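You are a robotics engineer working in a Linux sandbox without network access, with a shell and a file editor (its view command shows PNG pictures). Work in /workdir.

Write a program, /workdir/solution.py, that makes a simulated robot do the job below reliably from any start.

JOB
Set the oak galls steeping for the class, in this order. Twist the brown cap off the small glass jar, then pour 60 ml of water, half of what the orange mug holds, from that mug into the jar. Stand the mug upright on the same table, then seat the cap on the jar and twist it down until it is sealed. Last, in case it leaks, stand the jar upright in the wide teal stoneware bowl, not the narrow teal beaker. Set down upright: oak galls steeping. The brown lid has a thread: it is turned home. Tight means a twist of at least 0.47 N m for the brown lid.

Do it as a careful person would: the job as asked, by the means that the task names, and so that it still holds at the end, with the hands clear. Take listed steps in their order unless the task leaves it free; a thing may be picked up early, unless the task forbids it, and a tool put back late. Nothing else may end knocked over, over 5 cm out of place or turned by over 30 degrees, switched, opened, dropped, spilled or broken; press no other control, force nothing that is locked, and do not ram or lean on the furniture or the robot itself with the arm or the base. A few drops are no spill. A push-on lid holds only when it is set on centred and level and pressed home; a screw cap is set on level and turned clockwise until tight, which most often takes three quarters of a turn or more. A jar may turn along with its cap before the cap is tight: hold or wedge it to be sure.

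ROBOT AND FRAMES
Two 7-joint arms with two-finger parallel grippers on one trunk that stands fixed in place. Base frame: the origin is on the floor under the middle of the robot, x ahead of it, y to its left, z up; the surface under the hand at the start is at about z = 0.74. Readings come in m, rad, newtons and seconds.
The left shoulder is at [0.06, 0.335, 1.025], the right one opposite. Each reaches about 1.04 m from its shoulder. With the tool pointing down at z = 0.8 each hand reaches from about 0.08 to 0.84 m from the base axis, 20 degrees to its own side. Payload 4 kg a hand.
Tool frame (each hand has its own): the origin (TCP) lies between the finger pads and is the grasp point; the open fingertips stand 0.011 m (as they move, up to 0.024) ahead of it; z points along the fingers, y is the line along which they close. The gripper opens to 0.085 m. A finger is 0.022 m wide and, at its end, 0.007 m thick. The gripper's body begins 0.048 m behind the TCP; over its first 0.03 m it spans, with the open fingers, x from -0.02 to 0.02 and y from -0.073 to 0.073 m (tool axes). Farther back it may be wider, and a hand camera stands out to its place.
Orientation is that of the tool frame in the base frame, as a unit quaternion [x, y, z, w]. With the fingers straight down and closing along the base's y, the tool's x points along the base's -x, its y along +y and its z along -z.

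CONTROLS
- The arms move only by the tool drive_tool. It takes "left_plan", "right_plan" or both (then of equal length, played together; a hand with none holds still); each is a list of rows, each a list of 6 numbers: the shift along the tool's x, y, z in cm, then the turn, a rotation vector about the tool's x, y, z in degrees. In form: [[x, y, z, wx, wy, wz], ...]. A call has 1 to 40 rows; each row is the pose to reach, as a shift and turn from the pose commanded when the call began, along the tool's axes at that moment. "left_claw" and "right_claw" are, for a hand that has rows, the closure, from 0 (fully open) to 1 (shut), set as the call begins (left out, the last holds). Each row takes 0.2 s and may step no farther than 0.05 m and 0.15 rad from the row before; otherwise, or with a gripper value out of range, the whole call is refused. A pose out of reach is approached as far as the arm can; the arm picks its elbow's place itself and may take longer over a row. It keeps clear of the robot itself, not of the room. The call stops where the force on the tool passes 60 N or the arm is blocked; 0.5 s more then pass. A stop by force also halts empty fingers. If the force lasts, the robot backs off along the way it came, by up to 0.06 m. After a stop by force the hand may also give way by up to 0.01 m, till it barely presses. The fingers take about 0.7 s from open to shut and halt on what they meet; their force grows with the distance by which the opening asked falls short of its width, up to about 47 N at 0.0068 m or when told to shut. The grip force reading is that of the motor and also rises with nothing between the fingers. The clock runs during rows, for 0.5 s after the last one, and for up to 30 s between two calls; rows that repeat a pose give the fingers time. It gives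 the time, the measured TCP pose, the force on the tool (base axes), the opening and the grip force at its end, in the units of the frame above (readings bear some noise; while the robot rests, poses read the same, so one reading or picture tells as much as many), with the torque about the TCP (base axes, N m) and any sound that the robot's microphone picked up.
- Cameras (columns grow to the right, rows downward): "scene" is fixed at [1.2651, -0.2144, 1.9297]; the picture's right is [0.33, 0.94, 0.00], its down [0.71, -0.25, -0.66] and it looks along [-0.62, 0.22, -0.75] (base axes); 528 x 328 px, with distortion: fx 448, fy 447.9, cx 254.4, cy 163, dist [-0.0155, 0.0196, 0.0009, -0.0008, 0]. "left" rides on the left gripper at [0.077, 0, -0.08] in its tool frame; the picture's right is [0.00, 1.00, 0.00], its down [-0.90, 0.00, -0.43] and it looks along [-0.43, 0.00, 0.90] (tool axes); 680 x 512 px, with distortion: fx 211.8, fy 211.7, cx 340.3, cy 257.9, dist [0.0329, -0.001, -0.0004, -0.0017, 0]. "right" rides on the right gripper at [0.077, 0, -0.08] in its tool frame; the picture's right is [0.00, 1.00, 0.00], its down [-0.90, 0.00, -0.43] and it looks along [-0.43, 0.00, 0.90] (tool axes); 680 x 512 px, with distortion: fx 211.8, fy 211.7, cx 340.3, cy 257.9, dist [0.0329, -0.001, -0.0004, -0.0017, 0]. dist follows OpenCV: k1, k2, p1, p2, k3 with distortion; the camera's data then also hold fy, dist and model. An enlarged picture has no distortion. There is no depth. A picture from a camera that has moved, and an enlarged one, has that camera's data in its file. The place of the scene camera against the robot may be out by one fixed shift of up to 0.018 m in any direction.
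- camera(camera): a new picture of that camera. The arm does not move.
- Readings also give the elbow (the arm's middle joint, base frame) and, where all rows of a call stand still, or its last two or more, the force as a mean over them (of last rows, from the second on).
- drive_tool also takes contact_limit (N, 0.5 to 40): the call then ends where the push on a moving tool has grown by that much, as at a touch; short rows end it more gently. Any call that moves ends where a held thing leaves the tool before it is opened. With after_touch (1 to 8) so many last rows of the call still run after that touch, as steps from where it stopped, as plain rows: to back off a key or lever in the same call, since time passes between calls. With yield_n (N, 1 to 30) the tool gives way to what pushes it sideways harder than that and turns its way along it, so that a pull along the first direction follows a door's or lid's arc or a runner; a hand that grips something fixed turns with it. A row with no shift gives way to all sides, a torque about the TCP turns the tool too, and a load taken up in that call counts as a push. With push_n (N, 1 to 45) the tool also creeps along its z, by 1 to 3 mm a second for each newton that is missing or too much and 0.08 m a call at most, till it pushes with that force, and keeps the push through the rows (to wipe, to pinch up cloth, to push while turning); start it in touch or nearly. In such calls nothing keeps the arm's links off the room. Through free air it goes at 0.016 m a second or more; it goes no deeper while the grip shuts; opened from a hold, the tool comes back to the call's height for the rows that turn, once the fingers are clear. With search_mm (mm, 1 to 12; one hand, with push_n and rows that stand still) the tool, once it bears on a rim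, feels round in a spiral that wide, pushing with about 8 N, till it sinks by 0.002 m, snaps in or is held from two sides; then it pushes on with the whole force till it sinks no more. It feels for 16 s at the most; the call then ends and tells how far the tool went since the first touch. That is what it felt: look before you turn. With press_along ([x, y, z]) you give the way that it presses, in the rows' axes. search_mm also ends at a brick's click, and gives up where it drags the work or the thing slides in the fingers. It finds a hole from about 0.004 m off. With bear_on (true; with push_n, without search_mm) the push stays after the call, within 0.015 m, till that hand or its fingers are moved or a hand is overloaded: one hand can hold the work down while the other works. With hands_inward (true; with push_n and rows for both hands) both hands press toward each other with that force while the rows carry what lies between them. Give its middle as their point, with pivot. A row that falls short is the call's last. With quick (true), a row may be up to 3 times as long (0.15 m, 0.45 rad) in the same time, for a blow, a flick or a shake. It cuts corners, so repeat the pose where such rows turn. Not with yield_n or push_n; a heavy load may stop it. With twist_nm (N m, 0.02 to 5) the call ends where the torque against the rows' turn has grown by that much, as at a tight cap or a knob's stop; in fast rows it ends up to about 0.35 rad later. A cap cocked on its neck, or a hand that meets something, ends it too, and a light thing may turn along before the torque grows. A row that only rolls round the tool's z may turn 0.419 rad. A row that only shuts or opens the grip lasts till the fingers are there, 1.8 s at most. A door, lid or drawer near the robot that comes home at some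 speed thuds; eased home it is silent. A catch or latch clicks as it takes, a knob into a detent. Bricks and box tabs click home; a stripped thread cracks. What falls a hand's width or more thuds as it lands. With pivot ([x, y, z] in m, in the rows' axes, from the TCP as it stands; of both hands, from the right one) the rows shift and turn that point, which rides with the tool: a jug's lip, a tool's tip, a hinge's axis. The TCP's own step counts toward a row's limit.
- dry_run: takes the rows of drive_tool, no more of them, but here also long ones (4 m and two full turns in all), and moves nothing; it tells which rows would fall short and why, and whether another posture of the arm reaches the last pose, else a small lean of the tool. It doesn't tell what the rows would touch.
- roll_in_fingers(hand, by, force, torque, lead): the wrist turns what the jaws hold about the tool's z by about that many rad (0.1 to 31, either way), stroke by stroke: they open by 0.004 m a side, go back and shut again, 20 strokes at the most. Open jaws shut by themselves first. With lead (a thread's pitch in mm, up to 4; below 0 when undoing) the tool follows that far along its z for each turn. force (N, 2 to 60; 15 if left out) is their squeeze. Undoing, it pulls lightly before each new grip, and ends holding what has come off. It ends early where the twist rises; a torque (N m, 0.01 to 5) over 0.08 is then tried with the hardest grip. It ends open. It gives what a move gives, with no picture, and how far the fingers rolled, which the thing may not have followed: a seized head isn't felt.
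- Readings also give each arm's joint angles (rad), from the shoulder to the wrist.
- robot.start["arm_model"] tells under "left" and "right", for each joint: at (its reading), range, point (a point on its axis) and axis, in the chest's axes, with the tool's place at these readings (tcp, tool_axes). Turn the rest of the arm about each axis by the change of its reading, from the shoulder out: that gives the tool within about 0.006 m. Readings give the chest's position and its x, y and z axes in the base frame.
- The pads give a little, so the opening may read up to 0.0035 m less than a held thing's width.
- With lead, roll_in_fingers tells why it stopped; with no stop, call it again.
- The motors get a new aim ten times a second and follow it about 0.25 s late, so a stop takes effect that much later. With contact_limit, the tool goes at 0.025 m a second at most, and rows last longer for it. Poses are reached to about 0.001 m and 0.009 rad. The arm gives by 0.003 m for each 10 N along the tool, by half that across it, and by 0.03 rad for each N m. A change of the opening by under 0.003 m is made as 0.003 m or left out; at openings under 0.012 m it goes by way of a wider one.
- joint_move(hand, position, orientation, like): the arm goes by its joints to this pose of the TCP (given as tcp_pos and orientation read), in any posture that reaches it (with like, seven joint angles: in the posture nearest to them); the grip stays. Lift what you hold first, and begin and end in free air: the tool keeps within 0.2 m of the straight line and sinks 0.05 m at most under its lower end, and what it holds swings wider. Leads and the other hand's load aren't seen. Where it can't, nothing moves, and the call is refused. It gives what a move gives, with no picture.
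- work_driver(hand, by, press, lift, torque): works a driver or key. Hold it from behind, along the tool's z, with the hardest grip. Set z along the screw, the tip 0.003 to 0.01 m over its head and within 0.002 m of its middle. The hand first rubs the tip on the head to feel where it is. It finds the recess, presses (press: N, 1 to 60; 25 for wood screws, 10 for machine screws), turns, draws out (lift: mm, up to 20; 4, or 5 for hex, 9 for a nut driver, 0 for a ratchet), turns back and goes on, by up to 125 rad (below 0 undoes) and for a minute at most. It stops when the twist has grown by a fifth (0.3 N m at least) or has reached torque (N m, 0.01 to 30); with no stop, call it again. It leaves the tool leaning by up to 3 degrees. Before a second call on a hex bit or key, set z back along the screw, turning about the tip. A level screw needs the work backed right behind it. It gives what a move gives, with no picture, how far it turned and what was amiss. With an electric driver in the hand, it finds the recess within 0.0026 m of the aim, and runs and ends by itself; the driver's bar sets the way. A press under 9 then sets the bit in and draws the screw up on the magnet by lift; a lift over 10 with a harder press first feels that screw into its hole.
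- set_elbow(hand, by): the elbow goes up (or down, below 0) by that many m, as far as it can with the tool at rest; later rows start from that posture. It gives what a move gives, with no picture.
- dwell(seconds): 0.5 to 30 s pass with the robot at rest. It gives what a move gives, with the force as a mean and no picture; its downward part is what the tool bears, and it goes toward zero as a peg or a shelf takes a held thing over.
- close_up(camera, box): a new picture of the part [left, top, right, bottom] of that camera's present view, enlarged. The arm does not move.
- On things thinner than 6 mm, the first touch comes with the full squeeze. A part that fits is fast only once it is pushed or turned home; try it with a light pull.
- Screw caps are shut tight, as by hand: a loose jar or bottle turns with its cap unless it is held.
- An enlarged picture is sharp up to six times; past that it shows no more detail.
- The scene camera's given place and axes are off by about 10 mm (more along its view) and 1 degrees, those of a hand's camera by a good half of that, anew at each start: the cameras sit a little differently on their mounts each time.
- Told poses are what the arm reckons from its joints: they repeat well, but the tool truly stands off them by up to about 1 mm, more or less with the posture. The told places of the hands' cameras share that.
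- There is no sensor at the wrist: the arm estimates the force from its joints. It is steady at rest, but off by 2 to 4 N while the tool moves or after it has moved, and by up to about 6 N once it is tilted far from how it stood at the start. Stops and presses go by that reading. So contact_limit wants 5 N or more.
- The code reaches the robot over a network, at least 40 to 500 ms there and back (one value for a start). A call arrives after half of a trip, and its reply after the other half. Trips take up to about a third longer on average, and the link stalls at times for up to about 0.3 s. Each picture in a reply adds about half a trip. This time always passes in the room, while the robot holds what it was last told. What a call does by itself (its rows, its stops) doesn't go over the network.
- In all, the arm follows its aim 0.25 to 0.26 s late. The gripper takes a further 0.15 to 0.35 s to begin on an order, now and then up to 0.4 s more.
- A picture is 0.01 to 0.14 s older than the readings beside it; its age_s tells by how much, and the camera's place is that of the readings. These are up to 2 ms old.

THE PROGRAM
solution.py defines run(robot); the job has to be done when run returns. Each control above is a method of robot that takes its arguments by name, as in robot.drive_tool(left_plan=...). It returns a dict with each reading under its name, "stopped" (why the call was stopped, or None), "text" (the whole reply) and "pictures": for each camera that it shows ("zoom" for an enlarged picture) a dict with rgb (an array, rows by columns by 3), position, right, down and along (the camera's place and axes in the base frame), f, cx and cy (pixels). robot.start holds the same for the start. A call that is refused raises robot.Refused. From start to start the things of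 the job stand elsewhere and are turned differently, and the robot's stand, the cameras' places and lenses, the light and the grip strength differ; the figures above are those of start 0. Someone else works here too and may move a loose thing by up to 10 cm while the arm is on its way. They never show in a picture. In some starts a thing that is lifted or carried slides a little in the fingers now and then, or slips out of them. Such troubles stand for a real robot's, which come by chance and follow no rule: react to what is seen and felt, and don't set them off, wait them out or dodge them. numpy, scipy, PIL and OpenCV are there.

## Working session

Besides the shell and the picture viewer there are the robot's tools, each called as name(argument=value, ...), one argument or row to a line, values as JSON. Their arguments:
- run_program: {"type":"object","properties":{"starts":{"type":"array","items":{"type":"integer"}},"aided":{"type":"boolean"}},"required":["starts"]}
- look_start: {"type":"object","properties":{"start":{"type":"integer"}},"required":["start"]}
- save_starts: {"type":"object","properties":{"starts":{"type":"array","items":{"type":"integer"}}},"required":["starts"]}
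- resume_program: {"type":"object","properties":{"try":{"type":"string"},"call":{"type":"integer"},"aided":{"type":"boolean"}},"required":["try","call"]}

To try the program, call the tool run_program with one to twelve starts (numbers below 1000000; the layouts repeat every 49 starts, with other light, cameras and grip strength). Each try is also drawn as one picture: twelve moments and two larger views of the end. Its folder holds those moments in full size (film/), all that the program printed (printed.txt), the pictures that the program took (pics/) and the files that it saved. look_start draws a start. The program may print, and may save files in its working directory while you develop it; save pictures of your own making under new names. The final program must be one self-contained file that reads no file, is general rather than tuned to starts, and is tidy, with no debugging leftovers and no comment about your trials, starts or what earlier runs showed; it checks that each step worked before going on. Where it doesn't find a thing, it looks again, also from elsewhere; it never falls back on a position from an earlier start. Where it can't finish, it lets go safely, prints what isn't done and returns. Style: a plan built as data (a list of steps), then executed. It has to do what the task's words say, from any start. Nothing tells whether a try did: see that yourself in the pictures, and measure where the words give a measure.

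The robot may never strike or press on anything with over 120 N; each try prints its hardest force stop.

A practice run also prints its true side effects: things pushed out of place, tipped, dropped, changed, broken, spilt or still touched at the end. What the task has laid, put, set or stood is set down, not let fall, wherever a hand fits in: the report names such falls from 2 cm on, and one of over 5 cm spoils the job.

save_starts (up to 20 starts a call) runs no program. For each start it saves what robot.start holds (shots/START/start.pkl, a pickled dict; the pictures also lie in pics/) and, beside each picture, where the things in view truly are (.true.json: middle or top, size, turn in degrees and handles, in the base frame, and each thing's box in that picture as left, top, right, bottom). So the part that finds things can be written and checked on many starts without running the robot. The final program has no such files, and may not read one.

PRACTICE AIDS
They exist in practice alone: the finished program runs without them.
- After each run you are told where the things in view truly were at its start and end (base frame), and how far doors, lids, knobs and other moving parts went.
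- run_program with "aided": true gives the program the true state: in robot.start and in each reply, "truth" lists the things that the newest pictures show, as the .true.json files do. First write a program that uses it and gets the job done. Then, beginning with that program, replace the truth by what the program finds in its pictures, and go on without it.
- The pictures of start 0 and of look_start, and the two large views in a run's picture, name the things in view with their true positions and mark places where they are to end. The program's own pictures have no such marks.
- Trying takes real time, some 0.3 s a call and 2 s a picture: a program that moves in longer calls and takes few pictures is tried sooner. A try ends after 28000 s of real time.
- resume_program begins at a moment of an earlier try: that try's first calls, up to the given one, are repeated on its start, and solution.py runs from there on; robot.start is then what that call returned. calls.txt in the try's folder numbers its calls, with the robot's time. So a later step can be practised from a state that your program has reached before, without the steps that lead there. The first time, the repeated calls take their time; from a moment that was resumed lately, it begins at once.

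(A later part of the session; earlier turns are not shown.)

```bash
cd /workdir; sed -n '/== STEP seat/,$p' runs/030_start14/log.txt | sed -E 's/ q\[[^]]*\]//' | cut -c1-230
```

```text
== STEP seat the cap and twist it tight
120 t298 {'left_plan': 10} [0.4003, 0.361, 1.0496] y130.1 l-0.2 t0.2 F[0.6, 1.1, -1.2] Mz-0.05 w0.0851 
121 t303 {'right_plan': 21} [0.4563, 0.0465, 0.998] y-40.3 l0.0 t0.1 F[-1.4, 0.2, -0.5] Mz-0.09 w0.0581 
   evidence 0.78 next 0.21 at [0.458 0.05 ]
   LOC 122 jar z0.8235 -> [0.4578 0.0502] err [-0.2  1.2] moved [1.8 3.2]
123 t309 {'right_plan': 21} [0.3996, -0.3599, 1.0503] y-130.1 l-0.3 t-0.1 F[-2.3, 1.7, 2.0] Mz-0.03 w0.0581 
124 t314 {'left_plan': 20} [0.457, 0.1006, 0.959] y-90.1 l0.3 t-0.2 F[-0.3, 0.8, -0.5] Mz-0.09 w0.0851 
125 t316 {'left_plan': 9} [0.4577, 0.1005, 0.9279] y-90.1 l-60.0 t-0.4 F[-0.9, -0.1, 2.9] Mz0.16 w0.0851 
126 t322 {'left_plan': 24, 'contact_limit': 8} [0.4572, 0.1005, 0.8071] y-90.1 l-60.0 t-0.4 F[-1.0, -1.1, 3.7] Mz-0.03 w0.0851 
127 t327 {'right_plan': 21} [0.4582, 0.0498, 0.9983] y-40.1 l0.2 t0.2 F[-0.9, 1.3, 0.4] Mz0.01 w0.0581 
   evidence 0.81 next 0.23 at [0.4578 0.0502]
   LOC 128 jar z0.8235 -> [0.458  0.0501] err [-0.   1.1] moved [ 0.2 -0.1]
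129 t330 {'left_plan': 11, 'contact_limit': 8} [0.457, 0.0578, 0.7823] y-90.1 l-59.8 t-0.4 F[-1.0, -1.6, 2.6] Mz0.11 w0.0851 
130 t332 {'left_plan': 2, 'left_claw': 0.33} [0.4573, 0.0578, 0.7826] y-90.0 l-59.9 t-0.4 F[-0.2, -1.4, 3.3] Mz0.15 w0.0676 
   evidence 0.80 next 0.22 at [0.456  0.0491]
   LOC 131 jar z0.8235 -> [0.4557 0.0495] err [-0.3  0.5] moved [-2.3 -0.6]
132 t334 {'right_plan': 7} [0.456, 0.0486, 0.8713] y-40.2 l0.1 t-0.1 F[-1.1, -0.5, 2.7] Mz-0.11 w0.0581 
133 t338 {'right_plan': 14, 'contact_limit': 8} [0.4556, 0.0491, 0.8448] y-40.1 l0.1 t-0.1 F[-1.4, 1.4, 1.6] Mz0.02 w0.0581 
134 t344 {'right_plan': 26} [0.3997, -0.3598, 1.0506] y-130.1 l0.0 t-0.1 F[-1.4, 0.7, 0.5] Mz-0.06 w0.0581 
135 t346 {'left_plan': 2, 'left_claw': 0.0} [0.4568, 0.0577, 0.7816] y-90.1 l-59.9 t-0.3 F[-1.3, -2.5, 3.3] Mz0.11 w0.0847 
136 t346 {'left_plan': 1} [0.4568, 0.0577, 0.7816] y-90.0 l-59.9 t-0.4 F[-1.3, -2.5, 3.3] Mz0.13 w0.0847 
137 t348 {'left_plan': 6} [0.4574, 0.1011, 0.8076] y-90.1 l-59.9 t-0.3 F[-1.1, -1.4, 3.2] Mz0.1 w0.0851 
138 t350 {'left_plan': 4} [0.4576, 0.1006, 0.9272] y-89.8 l-59.8 t-0.4 F[-0.7, -0.1, 3.0] Mz0.08 w0.0847 
139 t352 {'left_plan': 9} [0.4579, 0.1009, 0.9593] y-89.8 l-0.3 t-0.3 F[-0.1, -0.6, 0.5] Mz-0.01 w0.0847 
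   cpu 0.3 {'oak gall jar': ([0.456, 0.049, 0.789], 164.0, 0), 'mug': ([0.297, 0.111, 0.787], 148.0, 0), 'stoneware bowl': ([0.602, -0.295, 0.786], -117.0, 0), 'brown lid': ([0.399, -0.36, 1.048], -156.0, 0)}
## Setback in 'seat the cap and twist it tight': the cap does not settle on the neck
== STEP seat the cap and twist it tight
140 t357 {'left_plan': 20} [0.4, 0.3602, 1.05] y129.9 l-0.3 t-0.0 F[1.1, -0.8, 0.5] Mz-0.07 w0.0851 
141 t361 {'right_plan': 13} [0.3198, -0.1996, 0.9201] y-39.8 l-0.1 t0.1 F[0.2, -0.9, 1.2] Mz-0.04 w0.0581 
142 t368 {'right_plan': 32, 'contact_limit': 8} [0.3195, -0.1996, 0.7609] y-40.0 l0.0 t0.1 F[-1.4, 1.8, 1.5] Mz0.0 w0.0581 
143 t369 {'right_plan': 2, 'right_claw': 0.0} [0.3195, -0.1996, 0.7609] y-40.0 l0.0 t0.1 F[-1.4, 1.8, 1.6] Mz-0.04 w0.0847 
144 t373 {'right_plan': 17} [0.3998, -0.3598, 1.0504] y-130.3 l0.3 t-0.0 F[-0.8, 0.5, 1.0] Mz-0.03 w0.0847 
145 t377 {'right_plan': 13} [0.3193, -0.1997, 0.9196] y-40.1 l-0.1 t-0.1 F[-1.0, 0.4, 0.6] Mz-0.05 w0.0847 
   evidence 1.00 next 0.29 at [ 0.321 -0.2  ]
   LOC 146 cap z0.755 -> [ 0.3207 -0.1999] err [-0.3  1.1] moved [0.7 0.1]
147 t384 {'right_plan': 32, 'contact_limit': 8} [0.3204, -0.1998, 0.7625] y-40.2 l0.0 t0.0 F[-0.2, -0.1, 2.2] Mz0.01 w0.0847 
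148 t386 {'right_plan': 2, 'right_claw': 0.44} [0.3204, -0.1998, 0.7625] y-40.2 l0.0 t0.0 F[-0.1, -0.2, 2.3] Mz0.03 w0.0585 
149 t392 {'right_plan': 23} [0.4551, 0.0496, 0.9982] y-40.2 l-0.0 t-0.1 F[-1.4, 0.4, 1.4] Mz0.01 w0.0585 
   evidence 0.79 next 0.22 at [0.4557 0.0495]
   LOC 150 jar z0.8235 -> [0.4555 0.0497] err [-0.5  0.7] moved [-0.2  0.2]
151 t397 {'right_plan': 21} [0.3994, -0.3599, 1.0501] y-129.9 l0.0 t-0.1 F[-1.6, 1.7, 0.4] Mz-0.02 w0.0585 
152 t402 {'left_plan': 20} [0.4547, 0.0998, 0.9588] y-89.8 l0.2 t0.1 F[0.3, 0.9, 1.4] Mz-0.01 w0.0851 
153 t404 {'left_plan': 9} [0.4549, 0.0999, 0.9277] y-90.0 l-59.8 t0.1 F[-1.0, -0.2, 2.3] Mz0.14 w0.0847 
154 t410 {'left_plan': 24, 'contact_limit': 8} [0.4545, 0.0998, 0.8073] y-90.0 l-59.8 t-0.1 F[-1.6, -1.6, 4.3] Mz0.27 w0.0847 
155 t415 {'right_plan': 21} [0.4556, 0.0498, 0.9987] y-40.0 l-0.0 t0.3 F[-1.1, 1.1, 1.9] Mz0.0 w0.0581 
   evidence 0.79 next 0.21 at [0.4555 0.0497]
   LOC 156 jar z0.8235 -> [0.4553 0.0498] err [-0.7  0.8] moved [-0.1  0.2]
157 t418 {'left_plan': 11, 'contact_limit': 8} [0.4542, 0.0569, 0.7826] y-90.0 l-59.8 t-0.1 F[-0.8, -1.0, 2.6] Mz0.12 w0.0847 
158 t420 {'left_plan': 2, 'left_claw': 0.33} [0.4547, 0.0573, 0.7829] y-90.0 l-59.8 t0.1 F[0.5, -0.8, 3.6] Mz0.12 w0.0676 
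   evidence 0.80 next 0.22 at [0.4533 0.0488]
   LOC 159 jar z0.8235 -> [0.4531 0.0491] err [-0.9  1.1] moved [-2.3 -0.7]
160 t422 {'right_plan': 7} [0.4531, 0.0488, 0.8716] y-40.1 l0.0 t0.0 F[-1.7, 1.8, 2.0] Mz-0.04 w0.0581 
161 t426 {'right_plan': 14, 'contact_limit': 8} [0.4525, 0.0486, 0.8494] y-40.0 l0.0 t0.0 F[-2.3, 0.1, 2.7] Mz-0.05 w0.0581 stopped in row 14 (right hand): the force on the tool changed by as much as was asked; the commanded pose 
162 t427 {'right_plan': 1} [0.4526, 0.0494, 0.8508] y-40.0 l-0.0 t-0.1 F[-3.7, -0.5, 1.1] Mz-0.07 w0.0581 
163 t436 {'right_plan': 40, 'twist_nm': 0.8} [0.4539, 0.0492, 0.8494] y-140.0 l-0.1 t-0.0 F[0.8, -0.5, -0.9] Mz-0.09 w0.0581 
164 t438 {'right_plan': 2, 'right_claw': 0.16} [0.4538, 0.0497, 0.851] y-140.0 l-0.2 t-0.1 F[-0.1, -0.4, 1.8] Mz-0.09 w0.0726 
165 t439 {'right_plan': 5} [0.4535, 0.0496, 0.8505] y-39.8 l0.1 t-0.0 F[-1.0, 1.0, 1.1] Mz-0.03 w0.0718 
166 t441 {'right_plan': 2, 'right_claw': 0.44} [0.4534, 0.0489, 0.8511] y-40.1 l0.1 t-0.3 F[-2.3, -1.6, 2.8] Mz0.09 w0.0589 
167 t450 {'right_plan': 40, 'twist_nm': 0.8} [0.4537, 0.049, 0.85] y-139.9 l-0.1 t0.2 F[-1.9, 1.5, 2.0] Mz0.03 w0.0589 
168 t452 {'right_plan': 2, 'right_claw': 0.16} [0.4538, 0.049, 0.85] y-139.9 l-0.2 t0.2 F[-1.2, 3.6, 1.6] Mz-0.01 w0.0726 
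169 t454 {'right_plan': 5} [0.454, 0.0494, 0.8496] y-39.9 l-0.1 t-0.1 F[-1.3, -0.3, -1.4] Mz-0.07 w0.0726 
170 t456 {'right_plan': 2, 'right_claw': 0.44} [0.4534, 0.0494, 0.8508] y-40.0 l-0.2 t-0.3 F[-2.8, -1.2, -0.3] Mz-0.02 w0.0593 
171 t465 {'right_plan': 40, 'twist_nm': 0.8} [0.4535, 0.0489, 0.8494] y-140.0 l-0.0 t0.1 F[1.7, 0.4, 0.5] Mz0.03 w0.0589 
172 t466 {'right_plan': 2, 'right_claw': 0.16} [0.4539, 0.0498, 0.8496] y-140.0 l-0.1 t0.1 F[-0.3, 1.4, 0.1] Mz-0.01 w0.0714 
173 t468 {'right_plan': 5} [0.4539, 0.0497, 0.8488] y-40.2 l0.1 t0.1 F[0.0, 0.6, 2.9] Mz-0.04 w0.0714 
174 t470 {'right_plan': 2, 'right_claw': 0.44} [0.453, 0.0494, 0.849] y-40.2 l0.2 t-0.2 F[-1.8, -1.4, 3.9] Mz0.03 w0.0593 
175 t476 {'right_plan': 40, 'twist_nm': 0.8} [0.4531, 0.0498, 0.8485] y-83.5 l0.0 t-0.3 F[-1.2, 0.2, 3.2] Mz0.02 w0.0593 stopped in row 19 (right hand): the torque grew by the amount asked; the commanded pose is now the measured o
176 t478 {'right_plan': 2, 'right_claw': 0.16} [0.453, 0.0498, 0.8485] y-83.5 l0.0 t-0.3 F[-0.3, -0.1, 3.3] Mz0.05 w0.0718 
177 t479 {'right_plan': 3} [0.4536, 0.0495, 0.8477] y-39.7 l0.2 t-0.1 F[-2.8, 0.8, 1.8] Mz0.03 w0.0718 
178 t481 {'right_plan': 2, 'right_claw': 0.44} [0.453, 0.0494, 0.8493] y-39.9 l0.1 t-0.3 F[-4.7, -0.7, 3.5] Mz-0.02 w0.0593 
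179 t482 {'right_plan': 40, 'twist_nm': 0.8} [0.4523, 0.0496, 0.8492] y-42.3 l-0.0 t-0.1 F[-3.2, -1.1, 1.8] Mz-0.42 w0.0593 stopped in row 3 (right hand): the torque grew by the amount asked; the commanded pose is now the measured
180 t484 {'right_plan': 2, 'right_claw': 0.0} [0.4524, 0.0495, 0.8492] y-41.9 l0.1 t-0.1 F[-1.7, 1.3, 0.5] Mz-0.02 w0.0851 
181 t488 {'right_plan': 15} [0.4029, -0.361, 1.0493] y-129.4 l0.5 t-0.0 F[-1.7, 1.8, 1.2] Mz-0.02 w0.0851 
182 t489 {'left_plan': 2, 'left_claw': 0.0} [0.4538, 0.0587, 0.7824] y-92.9 l-59.5 t0.3 F[0.1, -0.4, 4.5] Mz0.01 w0.0847 
183 t490 {'left_plan': 1} [0.4537, 0.0587, 0.7824] y-92.9 l-59.5 t0.3 F[0.2, -0.4, 4.6] Mz0.0 w0.0847 
184 t492 {'left_plan': 6} [0.4559, 0.1016, 0.8078] y-92.8 l-59.5 t0.3 F[-0.9, -1.3, 2.5] Mz0.09 w0.0847 
185 t494 {'left_plan': 4} [0.4546, 0.101, 0.9285] y-92.8 l-59.2 t0.4 F[0.0, -0.7, 3.6] Mz-0.03 w0.0847 
186 t496 {'left_plan': 9} [0.4548, 0.1001, 0.9598] y-92.8 l0.4 t0.6 F[-0.9, 0.4, 0.8] Mz-0.02 w0.0847 
   cpu 0.6 {'oak gall jar': ([0.452, 0.049, 0.789], 161.0, 0), 'mug': ([0.297, 0.111, 0.787], 148.0, 0), 'stoneware bowl': ([0.602, -0.295, 0.786], -117.0, 0), 'brown lid': ([0.452, 0.049, 0.834], -52.0, 0)}
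== STEP stand the jar in the bowl
187 t501 {'left_plan': 20} [0.4116, 0.3623, 1.0525] y127.1 l0.1 t-0.4 F[-1.4, -0.4, 0.9] Mz-0.09 w0.0847 
   cpu 0.0 {'oak gall jar': ([0.452, 0.049, 0.789], 161.0, 0), 'mug': ([0.297, 0.111, 0.787], 148.0, 0), 'stoneware bowl': ([0.602, -0.295, 0.786], -117.0, 0), 'brown lid': ([0.452, 0.049, 0.834], -52.0, 0)}
## Setback in 'stand the jar in the bowl': the left arm stopped short (out of reach)
== STEP stand the jar in the bowl
188 t502 {'left_plan': 1} [0.4006, 0.36, 1.0486] y129.8 l-0.2 t-0.3 F[0.0, 1.2, 0.4] Mz-0.13 w0.0847 
189 t505 {'right_plan': 11} [0.4546, 0.0489, 0.9569] y-120.7 l-0.2 t-0.3 F[0.4, 1.7, 1.7] Mz-0.05 w0.0851 
   evidence 0.84 next 0.46 at [0.4521 0.0491]
   LOC 190 jar z0.8405 -> [0.452  0.0488] err [ 0.  -0.2] moved [-1.  -0.4]
191 t511 {'right_plan': 23, 'contact_limit': 8} [0.4523, 0.0485, 0.8474] y-120.5 l0.0 t-0.3 F[-0.5, -0.7, 3.9] Mz-0.1 w0.0851 
192 t513 {'right_plan': 2, 'right_claw': 0.44} [0.4531, 0.048, 0.8486] y-120.0 l0.0 t-0.5 F[-2.4, 0.5, 5.2] Mz-0.02 w0.0593 
193 t515 {'right_plan': 8} [0.4537, 0.0486, 0.958] y-120.0 l0.0 t-0.3 F[0.3, 1.1, -1.5] Mz0.0 w0.0593 
194 t521 {'right_plan': 25} [0.5962, -0.293, 0.966] y-120.4 l-0.3 t-0.0 F[-3.2, 0.0, -1.4] Mz-0.09 w0.0593 
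   evidence 0.70 next 0.37 at [ 0.601 -0.294]
   LOC 195 bowl z0.83 -> [ 0.6015 -0.2939] err [-0.5  1.1] moved [ 3.5 -1.9]
196 t522 {'right_plan': 1} [0.5993, -0.2949, 0.9667] y-120.5 l-0.3 t0.1 F[-2.5, 1.1, -1.9] Mz-0.1 w0.0593 
197 t528 {'right_plan': 23, 'contact_limit': 8} [0.5997, -0.2951, 0.8541] y-120.5 l-0.3 t0.1 F[0.2, 1.1, 1.0] Mz0.06 w0.0593 
198 t530 {'right_plan': 2, 'right_claw': 0.0} [0.5997, -0.2953, 0.8544] y-120.5 l-0.3 t0.1 F[-0.1, 0.8, 2.7] Mz-0.06 w0.0851 
199 t532 {'right_plan': 6} [0.5997, -0.2944, 0.9598] y-120.4 l-0.3 t0.1 F[-0.3, 0.0, 1.0] Mz-0.1 w0.0851 
   evidence 0.97 next 0.50 at [ 0.6005 -0.2949]
   LOC 200 jar z0.8475 -> [ 0.6008 -0.2937] err [0.8 2.3] moved [-0.6  0.3]
   cpu 0.6 {'oak gall jar': ([0.6, -0.296, 0.793], 161.0, 0), 'mug': ([0.297, 0.111, 0.787], 148.0, 0), 'stoneware bowl': ([0.602, -0.295, 0.786], -117.0, 0), 'brown lid': ([0.6, -0.296, 0.838], -52.0, 0)}
201 t534 {'right_plan': 8} [0.399, -0.3613, 1.0493] y-129.8 l0.4 t-0.1 F[0.0, 2.0, 0.5] Mz-0.07 w0.0851 
## The oak galls are steeping.
```

View /workdir/runs/030_start14/film.png

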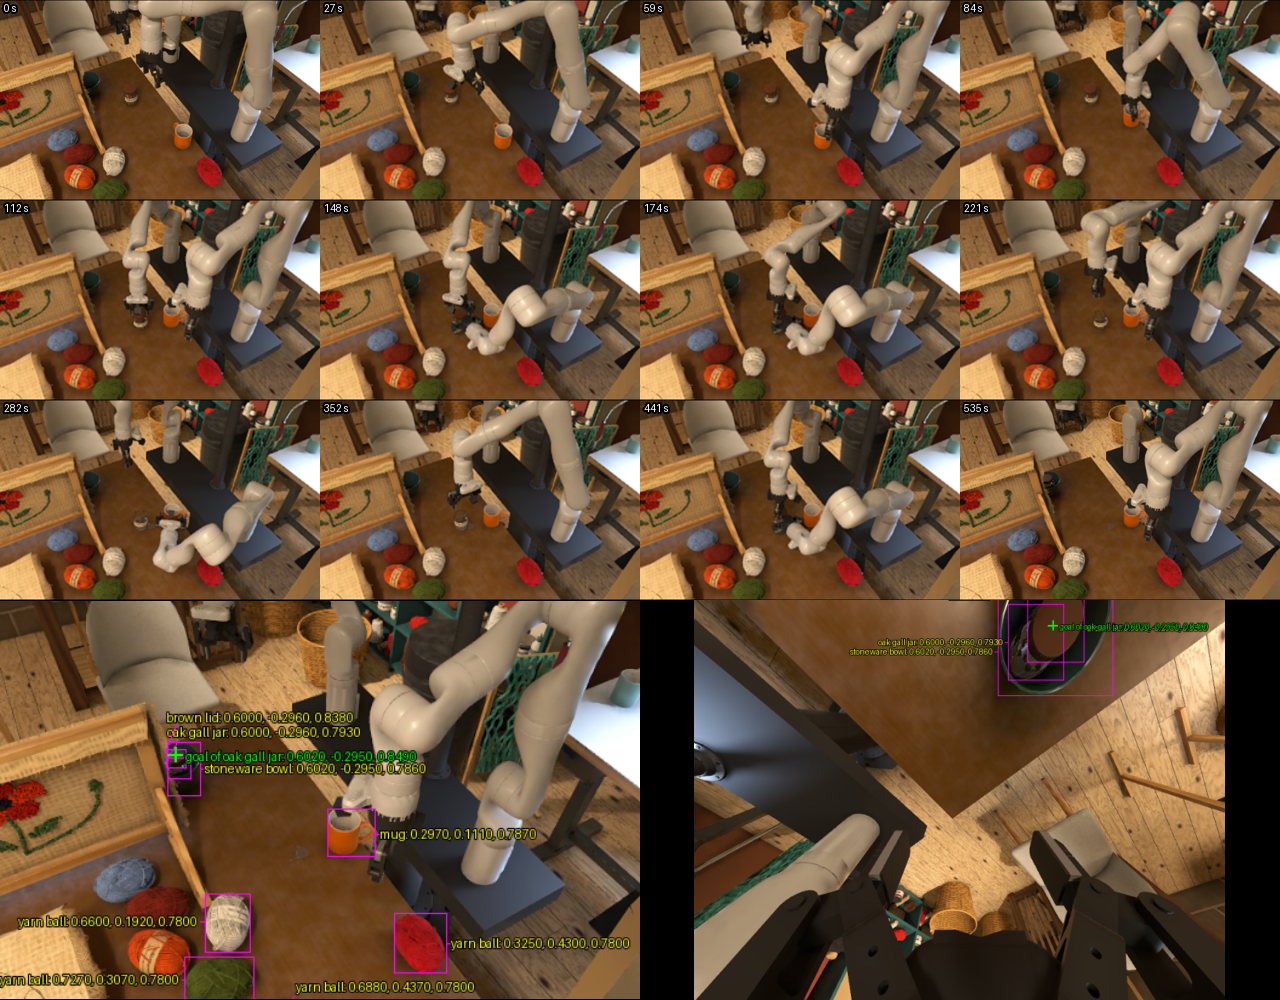

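```bash
cd /workdir; sed -n '/== STEP seat/,$p' runs/030_start0/log.txt | sed -E 's/ q\[[^]]*\]//' | cut -c1-200 | grep -E "contact_limit|twist_nm|cpu|LOC|##" | cut -c1-260; grep -E "cpu" runs/030_start14/log.txt | cut -c 150-260;  P=runs/030_start14/pics; ls $P | grep zoom.png | tr '\n' ' '
```

```text
   LOC 132 jar z0.8235 -> [0.4612 0.0505] err [1.2 0.5] moved [1.7 2.4]
136 t324 {'left_plan': 24, 'contact_limit': 8} [0.4621, 0.101, 0.8077] y-90.1 l-59.8 t-0.2 F[-1.9, 0.5, 2.6] Mz0.26 w0.0851 
   LOC 138 jar z0.8235 -> [0.4607 0.0503] err [0.7 0.3] moved [-0.5 -0.1]
139 t331 {'left_plan': 11, 'contact_limit': 8} [0.4616, 0.0579, 0.7822] y-90.0 l-59.7 t-0.2 F[-1.8, 2.6, 1.3] Mz0.29 w0.0851 
   LOC 141 jar z0.8235 -> [0.4621 0.05  ] err [ 0.1 -0. ] moved [ 1.4 -0.4]
143 t338 {'right_plan': 14, 'contact_limit': 8} [0.4628, 0.0495, 0.8597] y-39.9 l0.3 t0.0 F[1.0, 0.4, 2.3] Mz0.24 w0.0593 stopped in row 10 (right hand): the force on the tool changed by as much as wa
   cpu 0.4 {'oak gall jar': ([0.462, 0.05, 0.789], -58.0, 0), 'mug': ([0.303, 0.107, 0.787], 150.0, 0), 'stoneware bowl': ([0.525, -0.185, 0.786], -90.0, 0), 'brown lid': ([0.397, -0.36, 1.036], -10.0
## Setback in 'seat the cap and twist it tight': the cap does not settle on the neck
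152 t366 {'right_plan': 32, 'contact_limit': 8} [0.3203, -0.2598, 0.7622] y-40.1 l0.2 t-0.2 F[2.8, -0.1, 5.6] Mz0.27 w0.0593 
   LOC 156 cap z0.755 -> [ 0.3217 -0.2611] err [ 0.7 -0.1] moved [ 1.7 -1.1]
157 t383 {'right_plan': 32, 'contact_limit': 8} [0.3214, -0.2598, 0.7627] y-40.0 l0.0 t0.0 F[1.6, 1.6, 0.9] Mz0.09 w0.0851 
   LOC 160 jar z0.8235 -> [0.4623 0.0504] err [0.3 0.4] moved [0.2 0.4]
164 t408 {'left_plan': 24, 'contact_limit': 8} [0.4619, 0.1006, 0.8076] y-89.8 l-60.1 t-0.3 F[-1.4, -0.3, 3.2] Mz0.27 w0.0847 
   LOC 166 jar z0.8235 -> [0.4625 0.0504] err [0.5 0.4] moved [ 0.2 -0. ]
167 t416 {'left_plan': 11, 'contact_limit': 8} [0.4615, 0.0569, 0.7834] y-89.9 l-60.0 t-0.3 F[-1.3, 1.7, 2.0] Mz0.08 w0.0847 
   LOC 169 jar z0.8235 -> [0.4623 0.0502] err [0.3 0.2] moved [-0.2 -0.2]
171 t423 {'right_plan': 14, 'contact_limit': 8} [0.4622, 0.0505, 0.8524] y-40.1 l0.1 t-0.0 F[1.1, -1.4, 2.4] Mz0.26 w0.0593 stopped in row 14 (right hand): the force on the tool changed by as much as 
173 t432 {'right_plan': 40, 'twist_nm': 0.8} [0.4619, 0.0506, 0.8514] y-139.9 l0.0 t0.0 F[0.3, -1.1, 4.3] Mz0.07 w0.0593 
177 t446 {'right_plan': 40, 'twist_nm': 0.8} [0.462, 0.0507, 0.8499] y-139.7 l0.0 t-0.1 F[0.7, 0.2, -1.2] Mz0.18 w0.0589 
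181 t458 {'right_plan': 40, 'twist_nm': 0.8} [0.4621, 0.0505, 0.8495] y-104.6 l0.0 t0.0 F[0.6, -0.1, 1.2] Mz0.03 w0.0585 stopped in row 27 (right hand): the torque grew by the amount asked; the comman
185 t463 {'right_plan': 40, 'twist_nm': 0.8} [0.4615, 0.0503, 0.8497] y-42.8 l-0.1 t0.1 F[2.2, -0.4, 0.1] Mz-0.19 w0.0593 stopped in row 3 (right hand): the torque grew by the amount asked; the comman
   cpu 0.6 {'oak gall jar': ([0.461, 0.051, 0.789], -61.0, 0), 'mug': ([0.303, 0.107, 0.787], 150.0, 0), 'stoneware bowl': ([0.525, -0.185, 0.786], -90.0, 0), 'brown lid': ([0.461, 0.051, 0.834], 172.
   LOC 195 jar z0.8405 -> [0.4614 0.0508] err [ 0.4 -0.2] moved [-0.9  0.6]
196 t490 {'right_plan': 23, 'contact_limit': 8} [0.4613, 0.051, 0.8476] y-70.2 l-0.2 t0.1 F[0.1, 0.7, 1.2] Mz0.11 w0.0851 
   LOC 200 bowl z0.83 -> [ 0.525  -0.1827] err [-0.   2.3] moved [-1.   1.3]
202 t505 {'right_plan': 23, 'contact_limit': 8} [0.525, -0.1837, 0.8528] y-70.0 l-0.2 t0.1 F[0.7, 1.8, -0.7] Mz0.12 w0.0597 
   LOC 205 jar z0.8475 -> [ 0.5249 -0.1831] err [0.9 0.9] moved [-0.1 -0.4]
   cpu 0.6 {'oak gall jar': ([0.524, -0.184, 0.793], -61.0, 0), 'mug': ([0.303, 0.107, 0.787], 150.0, 0), 'stoneware bowl': ([0.525, -0.185, 0.786], -90.0, 0), 'brown lid': ([0.524, -0.184, 0.838], 17
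## The oak galls are steeping.
-117.0, 0), 'brown lid': ([0.431, -0.117, 0.834], 166.0, 0)}
17.0, 0), 'brown lid': ([0.461, 0.05, 0.834], 166.0, 0)}
117.0, 0), 'brown lid': ([0.4, -0.36, 1.035], -150.0, 0)}
117.0, 0), 'brown lid': ([0.399, -0.36, 1.042], -156.0, 0)}
117.0, 0), 'brown lid': ([0.399, -0.36, 1.048], -156.0, 0)}
117.0, 0), 'brown lid': ([0.452, 0.049, 0.834], -52.0, 0)}
117.0, 0), 'brown lid': ([0.452, 0.049, 0.834], -52.0, 0)}
17.0, 0), 'brown lid': ([0.6, -0.296, 0.838], -52.0, 0)}
036_zoom.png 047_zoom.png 049_zoom.png 053_zoom.png 063_zoom.png 072_zoom.png 075_zoom.png 105_zoom.png 116_zoom.png 119_zoom.png 125_zoom.png 126_zoom.png 130_zoom.png 133_zoom.png 135_zoom.png 150_zoom.png 154_zoom.png 161_zoom.png 164_zoom.png 182_zoom.png 186_zoom.png 193_zoom.png 197_zoom.png 231_zoom.png 237_zoom.png 242_zoom.png 
```

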